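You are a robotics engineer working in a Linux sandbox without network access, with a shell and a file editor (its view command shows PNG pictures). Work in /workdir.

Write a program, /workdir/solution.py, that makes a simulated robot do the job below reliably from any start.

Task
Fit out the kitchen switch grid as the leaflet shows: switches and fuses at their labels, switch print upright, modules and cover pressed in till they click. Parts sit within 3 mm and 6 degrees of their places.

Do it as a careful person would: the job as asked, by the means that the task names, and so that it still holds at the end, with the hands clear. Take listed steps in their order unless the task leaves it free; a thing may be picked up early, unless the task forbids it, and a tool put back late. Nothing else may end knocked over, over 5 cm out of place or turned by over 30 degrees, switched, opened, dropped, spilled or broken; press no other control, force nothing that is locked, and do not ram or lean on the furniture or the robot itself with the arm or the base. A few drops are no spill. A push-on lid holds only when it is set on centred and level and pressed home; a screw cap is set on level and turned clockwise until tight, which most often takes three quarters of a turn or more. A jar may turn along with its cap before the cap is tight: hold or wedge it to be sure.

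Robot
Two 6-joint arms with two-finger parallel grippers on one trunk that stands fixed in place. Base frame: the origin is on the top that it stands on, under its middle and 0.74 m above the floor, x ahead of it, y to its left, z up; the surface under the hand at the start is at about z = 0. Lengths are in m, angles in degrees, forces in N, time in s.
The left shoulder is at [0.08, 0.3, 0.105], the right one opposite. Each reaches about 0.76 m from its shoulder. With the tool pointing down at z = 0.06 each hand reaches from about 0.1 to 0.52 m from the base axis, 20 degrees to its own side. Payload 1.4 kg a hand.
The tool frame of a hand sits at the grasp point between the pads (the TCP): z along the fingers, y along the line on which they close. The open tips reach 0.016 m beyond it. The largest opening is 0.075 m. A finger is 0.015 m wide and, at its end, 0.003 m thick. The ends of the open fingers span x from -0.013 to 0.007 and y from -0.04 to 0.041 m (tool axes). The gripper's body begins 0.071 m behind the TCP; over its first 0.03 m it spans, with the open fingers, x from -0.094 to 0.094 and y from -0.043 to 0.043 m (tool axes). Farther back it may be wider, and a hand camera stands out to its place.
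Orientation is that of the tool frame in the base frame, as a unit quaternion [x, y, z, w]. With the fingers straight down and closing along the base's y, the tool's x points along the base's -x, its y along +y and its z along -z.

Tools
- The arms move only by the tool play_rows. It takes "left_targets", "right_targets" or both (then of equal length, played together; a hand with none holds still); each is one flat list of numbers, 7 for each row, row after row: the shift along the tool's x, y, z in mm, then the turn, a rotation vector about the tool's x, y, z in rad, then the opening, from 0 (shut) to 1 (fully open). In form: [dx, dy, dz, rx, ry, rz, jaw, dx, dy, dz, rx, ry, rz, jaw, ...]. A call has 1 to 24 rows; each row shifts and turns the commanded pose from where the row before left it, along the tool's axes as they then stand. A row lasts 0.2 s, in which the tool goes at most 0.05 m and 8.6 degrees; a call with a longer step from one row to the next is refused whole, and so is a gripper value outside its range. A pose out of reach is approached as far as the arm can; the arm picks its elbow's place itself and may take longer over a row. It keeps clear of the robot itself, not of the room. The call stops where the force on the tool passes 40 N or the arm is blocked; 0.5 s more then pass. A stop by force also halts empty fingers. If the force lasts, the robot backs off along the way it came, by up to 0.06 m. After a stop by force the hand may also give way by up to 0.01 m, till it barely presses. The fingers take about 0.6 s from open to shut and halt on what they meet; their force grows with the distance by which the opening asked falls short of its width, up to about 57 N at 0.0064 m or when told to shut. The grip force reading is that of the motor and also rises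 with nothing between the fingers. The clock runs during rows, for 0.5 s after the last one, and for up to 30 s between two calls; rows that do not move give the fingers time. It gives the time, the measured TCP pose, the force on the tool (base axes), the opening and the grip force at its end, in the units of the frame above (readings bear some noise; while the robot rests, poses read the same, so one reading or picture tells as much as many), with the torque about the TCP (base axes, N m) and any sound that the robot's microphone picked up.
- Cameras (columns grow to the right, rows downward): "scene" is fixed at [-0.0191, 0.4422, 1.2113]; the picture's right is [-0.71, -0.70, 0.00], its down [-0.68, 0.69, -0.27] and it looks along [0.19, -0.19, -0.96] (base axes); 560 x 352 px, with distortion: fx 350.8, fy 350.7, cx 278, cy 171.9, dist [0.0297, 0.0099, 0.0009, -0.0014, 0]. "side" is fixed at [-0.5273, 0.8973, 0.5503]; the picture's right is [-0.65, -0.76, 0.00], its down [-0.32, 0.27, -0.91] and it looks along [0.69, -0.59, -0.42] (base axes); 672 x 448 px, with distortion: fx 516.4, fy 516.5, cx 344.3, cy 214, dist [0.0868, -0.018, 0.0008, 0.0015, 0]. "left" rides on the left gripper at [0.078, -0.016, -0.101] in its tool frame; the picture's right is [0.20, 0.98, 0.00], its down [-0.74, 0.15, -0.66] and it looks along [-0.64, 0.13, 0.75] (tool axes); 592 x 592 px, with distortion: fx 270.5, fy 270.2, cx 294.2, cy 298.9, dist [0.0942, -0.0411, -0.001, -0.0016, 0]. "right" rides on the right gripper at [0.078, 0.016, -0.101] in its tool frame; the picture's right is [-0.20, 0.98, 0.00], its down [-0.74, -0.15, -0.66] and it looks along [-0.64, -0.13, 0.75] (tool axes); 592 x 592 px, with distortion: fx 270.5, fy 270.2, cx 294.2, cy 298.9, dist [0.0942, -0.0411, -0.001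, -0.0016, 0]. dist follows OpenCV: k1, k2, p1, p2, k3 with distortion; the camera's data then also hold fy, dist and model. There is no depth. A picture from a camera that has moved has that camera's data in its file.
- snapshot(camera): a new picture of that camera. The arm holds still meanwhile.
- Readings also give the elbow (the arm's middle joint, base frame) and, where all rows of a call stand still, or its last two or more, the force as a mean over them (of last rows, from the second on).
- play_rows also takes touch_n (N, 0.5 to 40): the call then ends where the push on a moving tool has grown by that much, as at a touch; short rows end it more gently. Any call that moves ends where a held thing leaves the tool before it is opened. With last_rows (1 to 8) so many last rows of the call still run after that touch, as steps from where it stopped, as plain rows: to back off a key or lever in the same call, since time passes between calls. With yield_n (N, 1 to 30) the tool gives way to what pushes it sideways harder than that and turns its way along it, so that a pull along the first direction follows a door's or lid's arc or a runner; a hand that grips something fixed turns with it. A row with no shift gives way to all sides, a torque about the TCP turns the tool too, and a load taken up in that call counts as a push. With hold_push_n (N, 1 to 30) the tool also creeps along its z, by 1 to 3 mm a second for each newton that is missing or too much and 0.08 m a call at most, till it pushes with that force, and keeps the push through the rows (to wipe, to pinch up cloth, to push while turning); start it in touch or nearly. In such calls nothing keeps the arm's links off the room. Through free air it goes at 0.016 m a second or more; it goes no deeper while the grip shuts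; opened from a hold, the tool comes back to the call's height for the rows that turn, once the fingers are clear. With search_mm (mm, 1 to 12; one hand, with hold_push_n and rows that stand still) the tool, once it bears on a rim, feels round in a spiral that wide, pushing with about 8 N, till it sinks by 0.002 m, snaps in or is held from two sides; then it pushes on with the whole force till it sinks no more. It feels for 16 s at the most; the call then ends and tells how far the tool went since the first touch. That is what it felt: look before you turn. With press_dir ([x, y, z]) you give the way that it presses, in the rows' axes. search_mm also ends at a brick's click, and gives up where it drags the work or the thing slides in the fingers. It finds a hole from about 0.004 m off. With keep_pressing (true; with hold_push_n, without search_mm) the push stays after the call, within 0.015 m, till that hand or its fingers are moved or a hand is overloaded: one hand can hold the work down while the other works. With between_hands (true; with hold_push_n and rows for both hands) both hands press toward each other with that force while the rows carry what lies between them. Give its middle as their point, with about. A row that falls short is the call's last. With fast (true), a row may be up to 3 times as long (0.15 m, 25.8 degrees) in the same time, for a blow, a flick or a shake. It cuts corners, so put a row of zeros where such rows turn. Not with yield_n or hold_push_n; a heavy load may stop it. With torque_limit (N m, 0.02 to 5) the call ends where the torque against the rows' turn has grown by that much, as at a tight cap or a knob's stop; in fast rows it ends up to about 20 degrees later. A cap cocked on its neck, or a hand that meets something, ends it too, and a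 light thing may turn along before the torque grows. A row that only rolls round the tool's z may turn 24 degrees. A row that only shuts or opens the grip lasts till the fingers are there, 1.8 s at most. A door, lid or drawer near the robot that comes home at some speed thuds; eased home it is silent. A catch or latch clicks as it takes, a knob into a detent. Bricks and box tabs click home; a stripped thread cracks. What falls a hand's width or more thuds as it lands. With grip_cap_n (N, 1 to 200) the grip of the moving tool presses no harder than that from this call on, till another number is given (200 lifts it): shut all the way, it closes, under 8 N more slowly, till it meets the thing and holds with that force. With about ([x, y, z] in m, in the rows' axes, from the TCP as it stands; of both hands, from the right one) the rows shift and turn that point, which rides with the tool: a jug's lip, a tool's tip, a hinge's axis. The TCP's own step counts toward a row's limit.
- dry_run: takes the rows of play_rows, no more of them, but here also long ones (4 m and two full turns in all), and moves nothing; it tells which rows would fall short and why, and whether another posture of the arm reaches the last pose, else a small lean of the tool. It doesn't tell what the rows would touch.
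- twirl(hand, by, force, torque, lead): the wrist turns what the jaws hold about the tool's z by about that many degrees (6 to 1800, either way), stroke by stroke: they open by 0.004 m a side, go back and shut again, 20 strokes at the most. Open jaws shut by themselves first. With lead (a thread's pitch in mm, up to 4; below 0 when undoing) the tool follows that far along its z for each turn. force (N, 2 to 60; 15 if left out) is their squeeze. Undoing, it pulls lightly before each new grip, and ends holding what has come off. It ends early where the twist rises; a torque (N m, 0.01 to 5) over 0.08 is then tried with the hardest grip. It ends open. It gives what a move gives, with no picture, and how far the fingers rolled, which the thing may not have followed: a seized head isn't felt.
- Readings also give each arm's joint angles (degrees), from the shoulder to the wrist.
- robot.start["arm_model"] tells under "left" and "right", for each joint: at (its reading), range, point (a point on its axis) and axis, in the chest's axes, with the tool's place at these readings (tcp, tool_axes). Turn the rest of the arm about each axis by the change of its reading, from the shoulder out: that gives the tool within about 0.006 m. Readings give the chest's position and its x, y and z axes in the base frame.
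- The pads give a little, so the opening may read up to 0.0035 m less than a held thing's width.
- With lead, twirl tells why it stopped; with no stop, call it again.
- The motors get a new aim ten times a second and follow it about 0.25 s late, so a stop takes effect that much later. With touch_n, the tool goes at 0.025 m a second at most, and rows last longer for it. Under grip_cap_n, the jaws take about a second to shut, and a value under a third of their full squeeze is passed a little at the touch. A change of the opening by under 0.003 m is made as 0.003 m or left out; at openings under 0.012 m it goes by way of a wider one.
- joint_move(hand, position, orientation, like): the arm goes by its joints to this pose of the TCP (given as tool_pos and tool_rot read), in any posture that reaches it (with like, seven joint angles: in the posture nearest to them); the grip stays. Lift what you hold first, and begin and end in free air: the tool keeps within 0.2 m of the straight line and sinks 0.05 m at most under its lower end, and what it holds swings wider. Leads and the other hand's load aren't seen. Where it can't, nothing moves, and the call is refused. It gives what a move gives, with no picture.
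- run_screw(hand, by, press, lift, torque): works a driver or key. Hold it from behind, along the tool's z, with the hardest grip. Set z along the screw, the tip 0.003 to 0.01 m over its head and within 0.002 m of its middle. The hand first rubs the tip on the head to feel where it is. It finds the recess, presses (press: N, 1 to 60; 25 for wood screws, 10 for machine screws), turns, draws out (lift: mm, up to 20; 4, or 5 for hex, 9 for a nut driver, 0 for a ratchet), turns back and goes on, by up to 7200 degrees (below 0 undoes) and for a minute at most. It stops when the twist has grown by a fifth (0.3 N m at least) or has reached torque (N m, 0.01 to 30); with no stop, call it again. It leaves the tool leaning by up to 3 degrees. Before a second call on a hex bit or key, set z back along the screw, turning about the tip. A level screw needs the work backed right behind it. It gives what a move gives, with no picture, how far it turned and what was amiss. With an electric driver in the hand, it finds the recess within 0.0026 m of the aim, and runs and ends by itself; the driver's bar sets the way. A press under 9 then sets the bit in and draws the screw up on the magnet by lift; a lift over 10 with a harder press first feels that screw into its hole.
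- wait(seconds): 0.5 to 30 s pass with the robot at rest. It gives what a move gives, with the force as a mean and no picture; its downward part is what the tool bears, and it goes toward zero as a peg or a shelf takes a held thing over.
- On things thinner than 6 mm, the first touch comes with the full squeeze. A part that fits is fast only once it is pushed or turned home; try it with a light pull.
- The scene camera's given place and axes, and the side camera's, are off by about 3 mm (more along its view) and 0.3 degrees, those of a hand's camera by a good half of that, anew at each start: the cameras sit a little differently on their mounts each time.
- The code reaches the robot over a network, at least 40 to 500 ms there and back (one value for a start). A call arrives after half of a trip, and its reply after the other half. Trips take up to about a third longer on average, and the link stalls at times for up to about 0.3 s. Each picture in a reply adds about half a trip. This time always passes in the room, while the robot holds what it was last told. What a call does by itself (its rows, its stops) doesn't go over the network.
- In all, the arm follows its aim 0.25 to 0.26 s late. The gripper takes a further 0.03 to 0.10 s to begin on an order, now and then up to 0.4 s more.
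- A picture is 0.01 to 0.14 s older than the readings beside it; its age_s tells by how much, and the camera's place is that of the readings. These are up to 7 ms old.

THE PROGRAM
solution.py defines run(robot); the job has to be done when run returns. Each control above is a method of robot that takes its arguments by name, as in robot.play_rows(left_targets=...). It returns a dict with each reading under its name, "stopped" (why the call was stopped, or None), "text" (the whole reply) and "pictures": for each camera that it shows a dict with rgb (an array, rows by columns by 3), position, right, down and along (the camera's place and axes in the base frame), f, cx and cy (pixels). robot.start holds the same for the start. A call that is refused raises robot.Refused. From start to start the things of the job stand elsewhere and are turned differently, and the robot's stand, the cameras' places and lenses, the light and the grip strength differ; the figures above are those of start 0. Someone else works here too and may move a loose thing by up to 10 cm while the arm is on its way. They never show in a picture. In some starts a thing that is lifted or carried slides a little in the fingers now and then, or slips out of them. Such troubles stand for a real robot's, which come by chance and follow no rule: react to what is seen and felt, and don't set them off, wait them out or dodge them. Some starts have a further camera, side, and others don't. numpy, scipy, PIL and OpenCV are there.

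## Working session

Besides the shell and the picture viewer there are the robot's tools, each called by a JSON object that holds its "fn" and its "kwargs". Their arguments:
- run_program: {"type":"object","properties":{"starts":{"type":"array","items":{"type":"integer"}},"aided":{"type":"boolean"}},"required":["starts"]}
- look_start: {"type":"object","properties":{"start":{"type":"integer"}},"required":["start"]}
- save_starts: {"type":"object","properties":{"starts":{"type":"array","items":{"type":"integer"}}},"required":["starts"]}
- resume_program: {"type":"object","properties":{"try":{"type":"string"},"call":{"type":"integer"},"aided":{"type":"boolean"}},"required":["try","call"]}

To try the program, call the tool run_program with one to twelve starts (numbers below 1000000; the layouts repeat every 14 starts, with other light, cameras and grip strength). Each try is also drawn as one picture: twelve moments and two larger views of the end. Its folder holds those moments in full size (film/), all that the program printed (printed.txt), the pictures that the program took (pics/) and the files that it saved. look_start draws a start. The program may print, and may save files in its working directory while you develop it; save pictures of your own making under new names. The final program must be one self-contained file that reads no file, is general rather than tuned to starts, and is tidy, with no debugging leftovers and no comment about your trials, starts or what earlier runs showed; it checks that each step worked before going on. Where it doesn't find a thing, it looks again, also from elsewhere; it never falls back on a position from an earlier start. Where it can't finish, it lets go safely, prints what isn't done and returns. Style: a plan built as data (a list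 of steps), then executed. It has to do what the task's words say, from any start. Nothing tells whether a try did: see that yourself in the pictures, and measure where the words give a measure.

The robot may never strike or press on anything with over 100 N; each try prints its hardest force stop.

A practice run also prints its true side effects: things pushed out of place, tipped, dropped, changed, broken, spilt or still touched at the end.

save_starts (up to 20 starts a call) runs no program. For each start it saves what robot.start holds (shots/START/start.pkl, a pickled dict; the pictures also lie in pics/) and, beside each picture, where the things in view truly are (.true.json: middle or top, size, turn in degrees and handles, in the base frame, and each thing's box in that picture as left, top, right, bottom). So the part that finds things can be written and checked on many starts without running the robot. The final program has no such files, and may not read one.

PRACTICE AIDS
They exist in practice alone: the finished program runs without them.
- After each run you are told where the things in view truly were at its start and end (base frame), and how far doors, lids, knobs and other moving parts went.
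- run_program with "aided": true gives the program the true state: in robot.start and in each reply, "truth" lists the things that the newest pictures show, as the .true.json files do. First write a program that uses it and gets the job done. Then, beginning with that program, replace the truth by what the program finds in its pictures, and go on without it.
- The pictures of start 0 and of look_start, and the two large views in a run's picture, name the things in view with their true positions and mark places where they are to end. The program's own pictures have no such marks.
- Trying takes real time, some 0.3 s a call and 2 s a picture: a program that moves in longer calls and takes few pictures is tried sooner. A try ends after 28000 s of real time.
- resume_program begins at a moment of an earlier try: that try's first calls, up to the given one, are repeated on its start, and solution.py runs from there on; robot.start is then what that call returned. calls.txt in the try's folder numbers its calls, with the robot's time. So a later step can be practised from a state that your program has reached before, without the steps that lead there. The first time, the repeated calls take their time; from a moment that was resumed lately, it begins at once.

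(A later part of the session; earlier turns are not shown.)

```bash
cd /workdir && ls && wc -l parts/*.py && cat build.py && cat cfg.json && cat solution.py && cat src/harness.py
```

```text
build.py
cfg.json
parts
pics
runs
shots
solution.py
src
start0
w
   93 parts/10_geometry.py
  162 parts/20_shapes.py
  202 parts/30_vision.py
  129 parts/40_things.py
  228 parts/50_arm.py
  195 parts/60_eyes.py
  120 parts/65_finder.py
  306 parts/70_job.py
 1435 total
import glob,sys
src=''.join(open(f).read() for f in sorted(glob.glob('/workdir/parts/[0-9]*.py')))
open('/workdir/src/sol.py','w').write(src)
if 'final' in sys.argv: open('/workdir/solution.py','w').write(src)
else: open('/workdir/solution.py','w').write("import sys; sys.path.insert(0,'/workdir/src')\nfrom harness import run\n")
print(src.count('\n'),'lines')
{}
import sys; sys.path.insert(0,'/workdir/src')
from harness import run
"""Development wrapper: logs, overlays, checkpoints."""
import sys,pickle,json,time,traceback,io,os,numpy as np,cv2
import sol
from sol import *
np.set_printoptions(precision=2,suppress=True,linewidth=200)
CFG=json.load(open('/workdir/cfg.json'))
class Rec:
    def __init__(s,robot): s._r=robot; s.start=robot.start; s.Refused=robot.Refused; s.calls=[]; s.n=0; s.t=0; s.truth=None
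    def __getattr__(s,name):
        def f(**k):
            s.n+=1
            try: r=getattr(s._r,name)(**k)
            except s._r.Refused as e: s.calls.append((name,k,('refused',str(e)))); log('REFUSED',name,e); raise
            s.t=r.get('t',s.t); s.truth=r.get('truth',s.truth)
            c=dict(r); c['pictures']={a:{x:y for x,y in p.items() if x!='rgb'} for a,p in r.get('pictures',{}).items()}
            s.calls.append((name,k,c))
            if r.get('stopped'): log('STOPPED',r['stopped'])
            return r
        return f
REC=None; OUT=open('log.txt','w'); TRACKS=[]
def log(*a):
    print(f'[{REC.n if REC else 0}]',*[round(float(x),4) if isinstance(x,(float,np.floating)) else x for x in a],file=OUT,flush=True)
sol.log=log
_init=View.__init__
def init(s,*a,**k): _init(s,*a,**k); s.n=REC.n if REC else 0
View.__init__=init
_track=View.track
def track(s,shape,T,cov,*a,**k):
    f=_track(s,shape,T,cov,*a,**k); i=s.shown(shape,f.T)
    TRACKS.append(dict(n=s.n,T0=T,cov=cov,T=f.T,info=f.info,score=f.score,uv=s.pixels(move(f.T,shape.points[i])).astype(np.float32),npts=len(shape.points),q=getattr(s,'q',None),cam=s.T)); return f
View.track=track
_measure=Bench.measure
def measure(s,arm,view,shape,W=None,*a,**k):
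    W0=s.grid if W is None else W; r=_measure(s,arm,view,shape,W,*a,**k); t=TRACKS[-1]; t.update(hand=arm.hand,grid=W is None,ok=r is not None,mount=arm.camera)
    log('  measure','grid' if W is None else 'part',view.n,round(t['score'],2),untwist(inv(t['T0'])@t['T'])/(MM,MM,MM,DEG,DEG,DEG),'' if r is None or W is None else ('at',r[:3,3]*1000,round(yaw_of(r)/DEG,1)))
    return r
Bench.measure=measure
class P(pickle.Pickler):
    def persistent_id(s,o):
        if o is REC: return 'robot'
        for n in ('SWITCH','HOLDER','CARRIER','FRAME','COVER','GRID'):
            if o is getattr(sol,n): return n
class U(pickle.Unpickler):
    def persistent_load(s,i): return REC if i=='robot' else getattr(sol,i)
def gs(s): return {k:({} if k=='fields' else v) for k,v in s.__dict__.items() if k!='image'}
View.__getstate__=gs
def run(robot):
    global REC
    REC=Rec(robot); first=0; t0=time.time()
    if CFG.get('resume'):
        job,first,REC.n=U(open(CFG['resume'],'rb')).load()
    else: job=Job(REC)
    try:
        for k,(step,*args) in enumerate(PLAN):
            if k<first or (CFG.get('steps') and k not in CFG['steps']): continue
            if CFG.get('ck',1): P(open(f'ck{k:02d}_{REC.n}.pkl','wb')).dump((job,k,REC.n))
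            log('=== step',k,'t',REC.t,'real',round(time.time()-t0))
            if hasattr(job,'do'):
                if not job.do(step,*args): break
            else: step(job,*args)
            log('errors',*[a.errors/np.r_[[DEG]*12,sol.U,sol.U] for a in job.calibrated],'grid',job.grid[:3,3]*1000,round(yaw_of(job.grid)/DEG,1))
        if hasattr(job,'finish'): job.finish()
    except Exception: log(traceback.format_exc()); print(traceback.format_exc()[-600:])
    finally:
        log('end t',REC.t,'real',round(time.time()-t0),'cpu',round(time.process_time()))
        pickle.dump(dict(calls=REC.calls,tracks=TRACKS,start={k:v for k,v in robot.start.items()}),open('log.pkl','wb'))
```

```bash
cd /workdir && cat parts/10_geometry.py parts/20_shapes.py
```

```text
"""Fits out the kitchen switch grid as its leaflet shows.

Parts are found by colour and measured by fitting edge models to the hand cameras' pictures. The same
fits calibrate the arms. Lengths are in m, except the drawings of the things, which are in mm.
"""
import itertools
from collections import namedtuple
from functools import cached_property

import cv2
import numpy as np
from scipy.spatial import ConvexHull
from scipy.spatial.transform import Rotation

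MM = 1e-3
DEG = np.pi / 180


class Trouble(Exception):
    """A step did not go as intended."""


# ---------------------------------------------------------------- geometry

def skew(v):
    return np.array([[0, -v[2], v[1]], [v[2], 0, -v[0]], [-v[1], v[0], 0.0]])


def rot(v):
    return cv2.Rodrigues(np.asarray(v, float))[0]


def rotvec(R):
    return Rotation.from_matrix(R).as_rotvec()


def pose(R=None, p=(0, 0, 0)):
    T = np.eye(4)
    T[:3, 3] = p
    if R is not None:
        T[:3, :3] = R
    return T


def shift(x=0, y=0, z=0):
    return pose(p=(x, y, z))


def turn(x=0, y=0, z=0):
    return pose(rot((x, y, z)))


def inv(T):
    return pose(T[:3, :3].T, -T[:3, :3].T @ T[:3, 3])


def move(T, points):
    return np.asarray(points, float) @ T[:3, :3].T + T[:3, 3]


def twist(x):
    return pose(rot(x[3:]), x[:3])


def untwist(T):
    return np.r_[T[:3, 3], rotvec(T[:3, :3])]


def adjoint(T):
    R = T[:3, :3]
    return np.block([[R, skew(T[:3, 3]) @ R], [np.zeros((3, 3)), R]])


def spread(*sigma):
    """Covariance of a pose from three deviations in mm and three in degrees."""
    return np.diag(np.r_[np.array(sigma[:3]) * MM, np.array(sigma[3:]) * DEG] ** 2)


def carried(cov, T):
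    """A pose covariance as seen from the frame in which its own frame stands at T."""
    return adjoint(T) @ cov @ adjoint(T).T


def yaw_of(T):
    return np.arctan2(T[1, 0], T[0, 0])


def apart(A, B):
    """Distance and angle between two poses."""
    x = untwist(inv(A) @ B)
    return np.linalg.norm(x[:3]), np.linalg.norm(x[3:])


# ---------------------------------------------------------------- drawings of the things (mm)

def ring(a, b, z, x=0, y=0):
    return [(x - a, y - b, z), (x + a, y - b, z), (x + a, y + b, z), (x - a, y + b, z)]


class Shape:
    """Convex solids, which hide what lies behind them, and short pieces of the edges that show."""

    def __init__(self):
        self.corners, self.solids = [], []
        self.points, self.steps, self.weights = np.zeros((0, 3)), np.zeros((0, 3)), np.zeros(0)

    def line(self, a, b, weight=1.0, piece=3.0):
        a, b = np.array(a, float), np.array(b, float)
        n = max(1, round(np.linalg.norm(b - a) / piece))
        self.points = np.vstack([self.points, (a + np.outer((np.arange(n) + 0.5) / n, b - a)) * MM])
        self.steps = np.vstack([self.steps, np.tile((b - a) * MM / n, (n, 1))])
        self.weights = np.r_[self.weights, [weight] * n]

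    def loop(self, points, weight=1.0):
        for a, b in zip(points, points[1:] + points[:1]):
            self.line(a, b, weight)

    def solid(self, points):
        points = np.array(points, float) * MM
        self.corners.append(points)
        self.solids.append(np.unique(ConvexHull(points).equations.round(7), axis=0))

    def block(self, low, top, weights=(1, 1, 1)):
        """A solid between two rings; weights are those of its lower, upright and upper edges."""
        self.solid(low + top)
        if weights[0]:
            self.loop(low, weights[0])
        for a, b in zip(low, top) if weights[1] else ():
            self.line(a, b, weights[1])
        if weights[2]:
            self.loop(top, weights[2])

    def plus(self, other, T, weight=1.0):
        both = Shape()
        both.corners = self.corners + [move(T, c) for c in other.corners]
        both.solids = self.solids + other.placed(T)
        both.points = np.vstack([self.points, move(T, other.points)])
        both.steps = np.vstack([self.steps, other.steps @ T[:3, :3].T])
        both.weights = np.r_[self.weights, other.weights * weight]
        return both

    def placed(self, T):
        return [planes @ inv(T) for planes in self.solids]


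PITCH, ROW = 26, 34                  # the grid's slots
GRID_TOP = 44                        # over the bench
BODY, FLANGE, HEAD = 20, 22.5, 34    # heights on a module
STEM = 20.5                           # of a fuse carrier
RAILS = 16                           # on which frame and cover lie


def draw_fingers(opening):
    s = Shape()
    for side in (1, -1):
        def at(*points):
            return [(x, side * (y + opening / 2 / MM), z) for x, y, z in points]
        tip = at((5.9, 0, 16), (5.9, 3, 16), (-6.4, 3, 15.3), (-6.4, 0, 15.3))
        knee = at((6.2, 1, -11.3), (6.2, 7.7, -11.3), (-28.6, 7.7, -11.3), (-28.6, 1, -11.3))
        root = at((6.8, 2.6, -58), (6.8, 26.5, -58), (-67.5, 26.5, -58), (-67.5, 2.6, -58))
        back, belly = at((6.5, 18.5, -38), (-52.5, 2.1, -40))
        s.solid(tip + knee)
        s.solid(knee + root)
        s.line(tip[0], tip[1], 3, piece=1.5)
        for a, b in ((tip[0], tip[3]), (tip[1], knee[1]), (knee[1], back), (tip[3], belly)):
            s.line(a, b, piece=1.5)
    s.solid(ring(40, 90, -56, -25) + ring(40, 90, -150, -25))
    return s


def draw_grid():
    """Origin in the middle of the top; x runs along the rows as the labels read, y towards the switches."""
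    s = Shape()
    half_x, half_y, slot_x, slot_y, lead, deep = 100, 70, 10.93, 19.4, 1.12, 1.66
    for a, b in zip(ring(half_x, half_y, 0), ring(half_x, half_y, -30)):
        s.line(a, b, 0.5)
    s.loop(ring(half_x, half_y, 0))
    s.loop(ring(half_x, half_y, -30), 0.2)
    s.solid(ring(half_x, half_y, -3) + ring(half_x, half_y, -30))
    columns = (np.arange(6) - 2.5) * PITCH
    xs = [-half_x] + [x + d for x in columns for d in (-slot_x, slot_x)] + [half_x]
    ys = [-half_y] + [y + d for y in (-ROW, ROW) for d in (-slot_y, slot_y)] + [half_y]
    walls = [(x0, x1, -half_y, half_y) for x0, x1 in zip(xs[::2], xs[1::2])]
    walls += [(-half_x, half_x, y0, y1) for y0, y1 in zip(ys[::2], ys[1::2])]
    for x0, x1, y0, y1 in walls:
        a, b, x, y = (x1 - x0) / 2, (y1 - y0) / 2, (x0 + x1) / 2, (y0 + y1) / 2
        s.solid(ring(a - lead, b - lead, 0, x, y) + ring(a, b, -deep, x, y) + ring(a, b, -30, x, y))
    for x in columns:
        for y in (-ROW, ROW):
            s.loop(ring(slot_x, slot_y, -deep, x, y), 0.7)
            s.loop(ring(slot_x + lead, slot_y + lead, 0, x, y), 0.3)
        s.loop(ring(12.06, 5.05, 0.25, x, 5.45))
    s.line((-78, -10.5, 0.25), (78, -10.5, 0.25))
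    for side in (-1, 1):
        s.line((78 * side, -10.5, 0.25), (78 * side, 0, 0.25))
        for y in (-ROW, ROW):
            s.loop([(89 * side + 4 * np.cos(a), y + 4 * np.sin(a), 0) for a in np.arange(8) * np.pi / 4])
    return s


def draw_module():
    s = Shape()
    s.block(ring(10.4, 19.1, 0), ring(10.4, 19.1, BODY), (1, 1, 0))
    s.block(ring(12.45, 23, BODY), ring(12.45, 23, FLANGE))
    return s


def draw_switch():
    """The rocker's raised, printed half lies towards y."""
    s = draw_module()
    s.block(ring(11.7, 17.2, FLANGE), ring(11.7, 17.2, HEAD - 1.3), (0.2, 1, 0.6))
    s.block(ring(11.7, 17.2, HEAD - 1.3), ring(10.4, 15.9, HEAD), (0, 0, 0.6))
    s.block(ring(9.4, 14.2, HEAD), ring(9.4, 14.2, 35.5)[:2] + ring(9.4, 14.2, 38.8)[2:], (0.2, 1, 1))
    return s


def draw_holder():
    s = draw_module()
    s.block(ring(11.7, 17.2, FLANGE), ring(11.7, 17.2, HEAD), (0.2, 1, 1))
    s.solids.pop()
    s.solid(ring(11.7, 17.2, FLANGE) + ring(11.7, 17.2, HEAD - 2))
    for side in (-1, 1):
        s.solid(ring(2.65, 17.2, HEAD, 9.05 * side) + ring(3.15, 17.2, HEAD - 1.4, 8.55 * side))
        s.solid(ring(11.7, 1.05, HEAD, 0, 16.15 * side) + ring(11.7, 1.7, HEAD - 1.4, 0, 15.5 * side))
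    s.loop(ring(5.4, 13.8, HEAD - 1.4))
    s.loop(ring(6.4, 15.1, HEAD), 0.5)
    return s


def draw_carrier():
    s = Shape()
    s.block(ring(4.9, 13.9, 0), ring(4.9, 13.9, STEM), (1, 1, 0))
    s.block(ring(7.9, 15.5, STEM), ring(7.9, 15.5, 30))
    for x in (-4.9, 4.9):
        s.loop([(x, -12.7, 3.7), (x, 12.7, 3.7), (x, 12.7, 10.2), (x, -12.7, 10.2)])
        for y in (-7.2, 7.2):
            s.line((x, y, 3.7), (x, y, 10.2))
    return s


def draw_plate(half_x, half_y, thick):
    s = Shape()
    window_x, window_y = 77.8, 17.8
    for a, b, y in ((half_x, half_y, 0), (window_x, window_y, ROW), (window_x, window_y, -ROW)):
        s.loop(ring(a, b, thick, 0, y))
        s.loop(ring(a, b, 0, 0, y), 0.7)
    bars = [(half_x, ROW - window_y, 0, 0)]
    for side in (-1, 1):
        bars.append((half_x, (half_y - ROW - window_y) / 2, 0, side * (half_y + ROW + window_y) / 2))
        bars.append(((half_x - window_x) / 2, half_y, side * (half_x + window_x) / 2, 0))
    for a, b, x, y in bars:
        s.solid(ring(a, b, 0, x, y) + ring(a, b, thick, x, y))
    return s
```

```bash
cd /workdir && cat parts/30_vision.py parts/40_things.py
```

```text
# ---------------------------------------------------------------- seeing

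# Ranges of log brightness, red over green and green over blue, each relative to the bench's wood.
COLOURS = {
    "wood": ((-1.3, 0.5), (-0.06, 0.08), (-0.08, 0.14)),
    "red": ((-1.8, 0.4), (0.42, 2.0), (-0.35, 0.25)),
    "brown": ((-1.7, 0.1), (0.12, 0.38), (-0.15, 0.35)),
    "yellow": ((-1.4, 0.5), (-0.15, 0.25), (0.45, 2.5)),
    "green": ((-1.8, 0.3), (-1.3, -0.33), (-0.15, 0.6)),
    "blue": ((-1.8, 0.3), (-0.9, -0.18), (-1.3, -0.44)),
    "black": ((-3.0, -0.7), (-0.24, -0.03), (-0.38, -0.1)),
    "grey": ((-1.1, 0.05), (-0.24, -0.06), (-0.36, -0.14)),
    "white": ((-0.45, 1.2), (-0.24, -0.06), (-0.36, -0.13)),
    "light": ((-0.9, 1.2), (-0.24, -0.05), (-0.38, -0.12)),
    "plain": ((-3.0, 1.2), (-0.24, -0.05), (-0.38, -0.12)),
}
COLOUR_FADE = np.array([0.15, 0.04, 0.04], np.float32)

Fit = namedtuple("Fit", "T info score")


def sample(image, uv):
    flat = uv.reshape(-1, 2).astype(np.float32)
    padded = np.vstack([flat, np.zeros((-len(flat) % 1024, 2), np.float32)]).reshape(-1, 1024, 2)
    out = cv2.remap(image, padded, None, cv2.INTER_LINEAR, borderMode=cv2.BORDER_REPLICATE)
    return out.reshape((-1,) + image.shape[2:])[:len(flat)].reshape(uv.shape[:-1] + image.shape[2:])


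def hidden(points, eye, solids, grow):
    """Which points have one of the solids, grown by so much, between them and the eye."""
    out = np.zeros(len(points), bool)
    for planes in solids:
        a = planes[:, :3] @ points.T + (planes[:, 3:] - grow)
        b = planes[:, :3] @ eye[:, None] + (planes[:, 3:] - grow)
        cut = a / np.where(a == b, 1, a - b)
        enter = np.where((a > 0) & (b <= 0), cut, 0).max(0)
        leave = np.where((a <= 0) & (b > 0), cut, 1).min(0)
        out |= (enter < leave) & ~((a > 0) & (b > 0)).any(0)
    return out


def edge_field(image, blur):
    """Per pixel, how clearly an edge runs there, as the cosine and sine of twice its normal's angle."""
    soft = cv2.GaussianBlur(image, (0, 0), blur)
    gain = blur / 8 / (4 + 0.05 * soft.mean(2, keepdims=True))
    gx, gy = cv2.Sobel(soft, -1, 1, 0) * gain, cv2.Sobel(soft, -1, 0, 1) * gain
    xx, xy, yy = (gx * gx).sum(2), (gx * gy).sum(2), (gy * gy).sum(2)
    return np.stack([xx - yy, 2 * xy], -1) / (xx + yy + 0.5)[..., None]


def edge_code(along):
    """What edge_field reads on an edge that runs this way."""
    x, y = along[..., 0], along[..., 1]
    return np.stack([y * y - x * x, -2 * x * y], -1) / (x * x + y * y + 1e-12)[..., None]


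def camera_pose(picture):
    axes = np.array([picture["right"], picture["down"], picture["along"]]).T
    return pose(Rotation.from_matrix(axes).as_matrix(), picture["position"])


class View:
    """A picture, the camera's pose T and the solids (in the camera's frame) that stand in its way."""

    def __init__(self, picture, T=None, blockers=()):
        self.rgb = np.asarray(picture["rgb"])
        self.focal = np.array([picture["f"], picture.get("fy", picture["f"])])
        self.centre = np.array([picture["cx"], picture["cy"]])
        self.dist = picture.get("dist", (0,) * 5)
        self.T = camera_pose(picture) if T is None else T
        self.blockers = list(blockers)
        self.fields = {}

    @cached_property
    def image(self):
        return cv2.GaussianBlur(self.rgb.astype(np.float32), (0, 0), 0.6)

    @cached_property
    def wood(self):
        lattice = np.stack(np.meshgrid(np.linspace(0.03, 0.5, 40), np.linspace(-0.8, 0.8, 120), [0]), -1)
        points = move(inv(self.T), lattice.reshape(-1, 3))
        points = points[self.sees(points)]
        points = points[np.argsort(np.linalg.norm(points, axis=1))[:1500]]
        tones = self.tones(sample(self.image, self.pixels(points)), 0) if len(points) else np.zeros((0, 3))
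        tones = tones[(tones[:, 2] > 0.2) & (tones[:, 2] < 0.6) & (tones[:, 1] < 0.36)]
        if len(tones) < 10:
            return np.array([4.8, 0.19, 0.33], np.float32)
        return np.r_[np.percentile(tones[:, 0], 65), np.median(tones[:, 1:], 0)].astype(np.float32)

    def tones(self, rgb, reference=None):
        log = np.log(rgb + 8)
        tones = np.stack([log.mean(-1), log[..., 0] - log[..., 1], log[..., 1] - log[..., 2]], -1)
        return tones - (self.wood if reference is None else reference)

    def likeness(self, rgb, colour):
        low, high = np.array(COLOURS[colour], np.float32).T
        tones = self.tones(rgb)
        return np.exp(-0.5 * (((tones - np.clip(tones, low, high)) / COLOUR_FADE) ** 2).sum(-1))

    def field(self, colour, blur):
        """The blurred likeness to a colour or, for None, the edge field."""
        if (colour, blur) not in self.fields:
            self.fields[colour, blur] = (edge_field(self.image, blur) if colour is None else
                                         cv2.GaussianBlur(self.likeness(self.image, colour), (0, 0), blur))
        return self.fields[colour, blur]

    def pixels(self, points):
        x, y = (np.clip(points[..., k] / np.maximum(points[..., 2], 1e-3), -1.4, 1.4) for k in (0, 1))
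        k1, k2, p1, p2, k3 = self.dist
        r2 = x * x + y * y
        g = 1 + r2 * (k1 + r2 * (k2 + r2 * k3))
        return np.stack([x * g + 2 * p1 * x * y + p2 * (r2 + 2 * x * x),
                         y * g + p1 * (r2 + 2 * y * y) + 2 * p2 * x * y], -1) * self.focal + self.centre

    def sees(self, points):
        uv = self.pixels(points)
        seen = (points[:, 2] > 0.02) & (uv > 3).all(1) & (uv < np.array(self.rgb.shape[1::-1]) - 4).all(1)
        seen[seen] = ~hidden(points[seen], np.zeros(3), self.blockers, 0.3 * MM)
        return seen

    def shown(self, shape, T):
        """The numbers of the edge pieces that show when the shape stands at T in the camera's frame."""
        index = np.flatnonzero(self.sees(move(T, shape.points)) & (shape.weights > 0))
        return index[~hidden(shape.points[index], inv(T)[:3, 3], shape.solids, -0.15 * MM)]

    def edges_near(self, uv, along, reach):
        """Normals of the given edge pieces, and offsets and strengths of the picture's edges along them."""
        normal = along[:, ::-1] * (-1, 1) / (np.linalg.norm(along, axis=1, keepdims=True) + 1e-9)
        offsets = np.arange(-reach - 1, reach + 1.01, 0.5)
        spots = (uv[:, None, None] + offsets[:, None, None] * normal[:, None, None]
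                 + np.linspace(-0.4, 0.4, 5)[:, None] * along[:, None, None])
        profile = sample(self.image, spots).mean(2)
        slope = np.linalg.norm(profile[:, 2:] - profile[:, :-2], axis=2) / np.sqrt(3)
        before, here, after = slope[:, :-2], slope[:, 1:-1], slope[:, 2:]
        strength = np.maximum(here - 0.8, 0) / (1.5 + 0.03 * profile[:, 2:-2].mean(2))
        strength *= (here > before) & (here >= after)
        offsets = offsets[2:-2] + 0.25 * (before - after) / np.minimum(before - 2 * here + after, -1e-6)
        best = np.argsort(-strength, axis=1)[:, :4]
        strength = np.take_along_axis(strength, best, 1)
        return normal, np.where(strength > 0, np.take_along_axis(offsets, best, 1), 0), strength / (1 + strength)

    def refine(self, shape, T, prior, cov, stages=((4, 1.5), (2.5, 0.8), (2, 0.5))):
        """Fits the shape's edges to the picture from T on, given a prior pose and its covariance."""
        stiffness = np.linalg.inv(cov)
        for reach, sigma in stages:
            index = self.shown(shape, T)
            if len(index) < 12:
                return Fit(prior, np.zeros((6, 6)), 0.0)
            points, steps = shape.points[index], shape.steps[index]
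            uv = self.pixels(move(T, points))
            along = self.pixels(move(T, points + steps / 2)) - self.pixels(move(T, points - steps / 2))
            normal, offsets, strength = self.edges_near(uv, along, reach)
            weights = shape.weights[index] * np.minimum(1, np.linalg.norm(along, axis=1) / 5)
            J = np.stack([((self.pixels(move(T @ twist(d), points)) - uv) * normal).sum(1) / 1e-5
                          for d in np.eye(6) * 1e-5], 1)
            x, gone = np.zeros(6), untwist(inv(prior) @ T)
            for _ in range(6):
                share = strength * np.exp(-0.5 * ((offsets - (J @ x)[:, None]) / sigma) ** 2)
                share *= (weights / (4 * sigma ** 2) / (share.sum(1) + 0.15))[:, None]
                info = J.T @ (J * share.sum(1)[:, None])
                x = np.linalg.solve(info + stiffness, J.T @ (share * offsets).sum(1) - stiffness @ gone)
            T = T @ twist(x)
        matched = (strength * np.exp(-0.5 * ((offsets - (J @ x)[:, None]) / 0.7) ** 2)).max(1)
        return Fit(T, info, matched @ weights / weights.sum())

    def search(self, shape, T, cov, paint=(), blurs=(3, 2, 1.5, 1, 1), tries=400):
        """Random search, coarse to fine, for the pose near T at which edges and paint match best."""
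        index = self.shown(shape, T)
        if len(index) < 12:
            return T
        index = index[np.linspace(0, len(index) - 1, min(200, len(index))).astype(int)]
        points, steps, weights = shape.points[index], shape.steps[index], shape.weights[index]
        paint = [(colour, spots[self.sees(move(T, spots))]) for colour, spots in paint]
        random, mean = np.random.default_rng(0), np.zeros(6)
        for k, blur in enumerate(blurs):
            x = random.multivariate_normal(mean, cov, tries * (1 if k else 3), method="eigh")
            x[0] = mean
            R = (T[:3, :3] @ Rotation.from_rotvec(x[:, 3:]).as_matrix()).transpose(0, 2, 1)
            origin = move(T, x[:, :3])[:, None]
            uv = self.pixels(points @ R + origin)
            code = edge_code(self.pixels((points + steps) @ R + origin) - uv)
            score = (sample(self.field(None, blur), uv) * code).sum(-1) @ weights / weights.sum()
            for colour, spots in paint:
                if len(spots):
                    score += sample(self.field(colour, blur), self.pixels(spots @ R + origin)).mean(1) / 3
            order = np.argsort(-score)
            mean, cov = x[order[:10]].mean(0), 0.25 * cov + 0.8 * np.cov(x[order[:tries // 20]].T)
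        return T @ twist(mean)

    def track(self, shape, T, cov, paint=(), **search):
        """The better of two fits: one from T itself and one from where a search leads."""
        starts = (T, self.search(shape, T, cov, paint, **search))
        return max((self.refine(shape, start, T, cov) for start in starts), key=lambda fit: fit.score)

    def plan(self, middle, half, step):
        """The picture laid flat on the level plane through a point (rows along y), and where it is seen."""
        xs, ys = (np.arange(-round(h / step), round(h / step) + 1) * step for h in np.broadcast_to(half, 2))
        points = move(inv(self.T), np.stack(np.meshgrid(xs, ys, [0]), -1).reshape(-1, 3) + middle)
        flat = sample(self.image, self.pixels(points)).reshape(len(ys), len(xs), 3)
        return flat, self.sees(points).reshape(flat.shape[:2])


# ---------------------------------------------------------------- the things and how to find them

Grip = namedtuple("Grip", "pose width lean cost")    # pose: the tool's, in the thing's frame; cost: of fitting it so
DOWN = pose(np.diag([-1, 1, -1]))
TIP = 0.016                                          # of the fingers, beyond the TCP
NEVER = np.inf


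def block_grips(end, tips, widths, offset, fit=lambda angle, lean: NEVER):
    """Grips on one end of a module or carrier. A positive lean lowers the camera; the fingers' sloping edge
    is on the other side, so the offset moves them away from there."""
    for angle, lean in itertools.product((0, 180, 90, 270), (0, 10, -10, 20, -20, 30, -30, 40, -40, 50, -50, 70, 90)):
        tip = shift(offset * np.clip(1 - lean / 20, -1, 1.4) * MM, 0, -(tips + 6 * abs(np.sin(lean * DEG))) * MM)
        G = end @ turn(z=angle * DEG) @ DOWN @ tip @ turn(y=-lean * DEG) @ shift(z=-TIP)
        yield Grip(G, widths[angle % 180 > 0] * MM, lean, fit(angle, lean))


def plate_grips():
    """Grips on the bar between a plate's windows."""
    for angle, lean, x in itertools.product((0, 180), (0, 10, -10, 20, -20, 30), (0, -15, 15)):
        G = shift(x * MM, 0, (3 * abs(np.sin(lean * DEG)) - 1) * MM) @ turn(z=angle * DEG) @ DOWN @ turn(y=-lean * DEG)
        yield Grip(G @ shift(z=-TIP), 32.4 * MM, lean, abs(lean) / 10 + abs(x) / 10)


def module_fit(angle, lean):
    return abs(lean) / 10 if angle % 180 == 0 and -10 <= lean <= 30 else NEVER


def carrier_fit(angle, lean):
    return abs(lean) / 10 if angle % 180 == 0 and -20 <= lean <= 30 else NEVER


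OVER = turn(x=np.pi)
MODULE_GRIPS = [*block_grips(np.eye(4), FLANGE + 2.5, (34.4, 23.4), 3.5, module_fit),
                *block_grips(OVER, -14, (38.2, 20.8), 3.5)]
CARRIER_GRIPS = [*block_grips(np.eye(4), STEM + 1.5, (31, 16), 2, carrier_fit), *block_grips(OVER, -16, (27.8, 9.8), 0)]

# rest: the height of its foot where it is laid out; tilts: its turns when it lies on its side or on its end.
Form = namedtuple("Form", "shape rest grips tilts")
SWITCH = Form(draw_switch(), 0, MODULE_GRIPS, (84, 79))
HOLDER = Form(draw_holder(), 0, MODULE_GRIPS, (84, 79))
CARRIER = Form(draw_carrier(), 8, CARRIER_GRIPS, (82, 86))
FRAME = Form(draw_plate(100, 71, 4), RAILS, list(plate_grips()), ())
COVER = Form(draw_plate(104, 74, 5), RAILS, list(plate_grips()), ())
GRID = Form(draw_grid(), GRID_TOP, [], ())

Thing = namedtuple("Thing", "name form colour")
Find = namedtuple("Find", "W score colour")
BENCH = np.array([(0.03, -0.85), (0.53, 0.85)])
MAST = np.zeros(2)


def bounds(shape):
    corners = np.vstack(shape.corners)
    return corners.min(0), corners.max(0)


def middle(shape):
    return np.mean(bounds(shape), 0)


def radius(shape):
    low, high = bounds(shape)
    return np.linalg.norm((high - low)[:2]) / 2


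def rod(a, b, thickness):
    """A convex solid round the line from a to b."""
    ball = np.array([p for p in itertools.product((-1, 0, 1), repeat=3) if np.abs(p).sum() == 2]) * 0.85 * thickness
    return np.unique(ConvexHull(np.vstack([a + ball, b + ball])).equations.round(6), axis=0)


def spots(view, thing):
    """Places on the bench where a patch of the thing's colour and size shows, each with a score."""
    size = radius(thing.form.shape)
    step, z = size / 8, thing.form.rest * MM + bounds(thing.form.shape)[1][2] * 0.75
    centre = np.r_[BENCH.mean(0), z]
    flat, seen = view.plan(centre, np.ptp(BENCH, axis=0) / 2 + size, step)
    like = view.likeness(flat, thing.colour) * seen
    core, surround = (cv2.GaussianBlur(like, (0, 0), s) / (cv2.GaussianBlur(seen.astype(np.float32), (0, 0), s) + 0.15)
                      for s in (2.7, 8))
    score = core - 1.2 * surround
    rows, columns = np.nonzero((score == cv2.dilate(score, np.ones((9, 9)))) & (score > 0.08))
    places = centre + np.c_[columns - score.shape[1] // 2, rows - score.shape[0] // 2, 0 * rows] * step
    found = [(s, p) for s, p in zip(score[rows, columns], places) if (p[:2] > BENCH[0]).all() and (p[:2] < BENCH[1]).all()]
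    return sorted(found, key=lambda spot: -spot[0])


def stencil(view, shape, W, centre, step, half):
    """What a plan of the view holds if the shape stands at W: its outline against a rim round it, and its edges."""
    eye = view.T[:3, 3]

    def flatten(points):
        rays = move(W, points) - eye
        return (eye + rays * (centre[2] - eye[2]) / rays[:, 2:] - centre)[:, :2] / step + half

    inside = np.zeros((2 * half + 1,) * 2, np.uint8)
    for corners in shape.corners:
        cv2.fillConvexPoly(inside, cv2.convexHull((flatten(corners) * 8).round().astype(np.int32)), 1, shift=3)
    rim = cv2.dilate(inside, np.ones((7, 7))) - inside
    out = np.zeros(inside.shape + (3,), np.float32)
    out[..., 0] = inside / max(inside.sum(), 1) - rim / max(rim.sum(), 1)
    index = np.flatnonzero(~hidden(shape.points, move(inv(W), eye), shape.solids, -0.15 * MM))
    uv, weights = flatten(shape.points[index]), shape.weights[index]
    code = edge_code(flatten(shape.points[index] + shape.steps[index]) - uv) * (weights / weights.sum())[:, None]
    column, row = np.clip(uv.round().astype(int), 0, 2 * half).T
    np.add.at(out[..., 1:], (row, column), code)
    return out


def match(view, thing, place, rests, play=0.5, turns=18):
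    """Rough poses of the thing near a place, best first; rests are the ways in which it may stand."""
    shape = thing.form.shape
    size = radius(shape)
    step, eye = size / 22, view.T[:3, 3]
    slant = min(np.linalg.norm((eye - place)[:2]) / (eye - place)[2], 3)
    half, margin = round((size + slant * np.ptp(bounds(shape), axis=0)[2]) / step) + 5, round(play * size / step)
    flat, seen = view.plan(place, (half + margin) * step, step)
    evidence = np.dstack([view.likeness(flat, thing.colour) - 0.4, edge_field(flat, 1.1)]) * seen[..., None]
    finds = []
    for rest, yaw in itertools.product(rests, np.arange(turns) * np.pi / turns):
        W = shift(*place[:2]) @ turn(z=yaw - np.pi) @ rest
        pattern = stencil(view, shape, W, place, step, half)
        _, score, _, (u, v) = cv2.minMaxLoc(cv2.matchTemplate(evidence, pattern, cv2.TM_CCORR))
        colour = (evidence[v:v + 2 * half + 1, u:u + 2 * half + 1, 0] * pattern[..., 0]).sum()
        finds.append(Find(shift((u - margin) * step, (v - margin) * step) @ W, score, colour))
    return sorted(finds, key=lambda find: -find.score)
```

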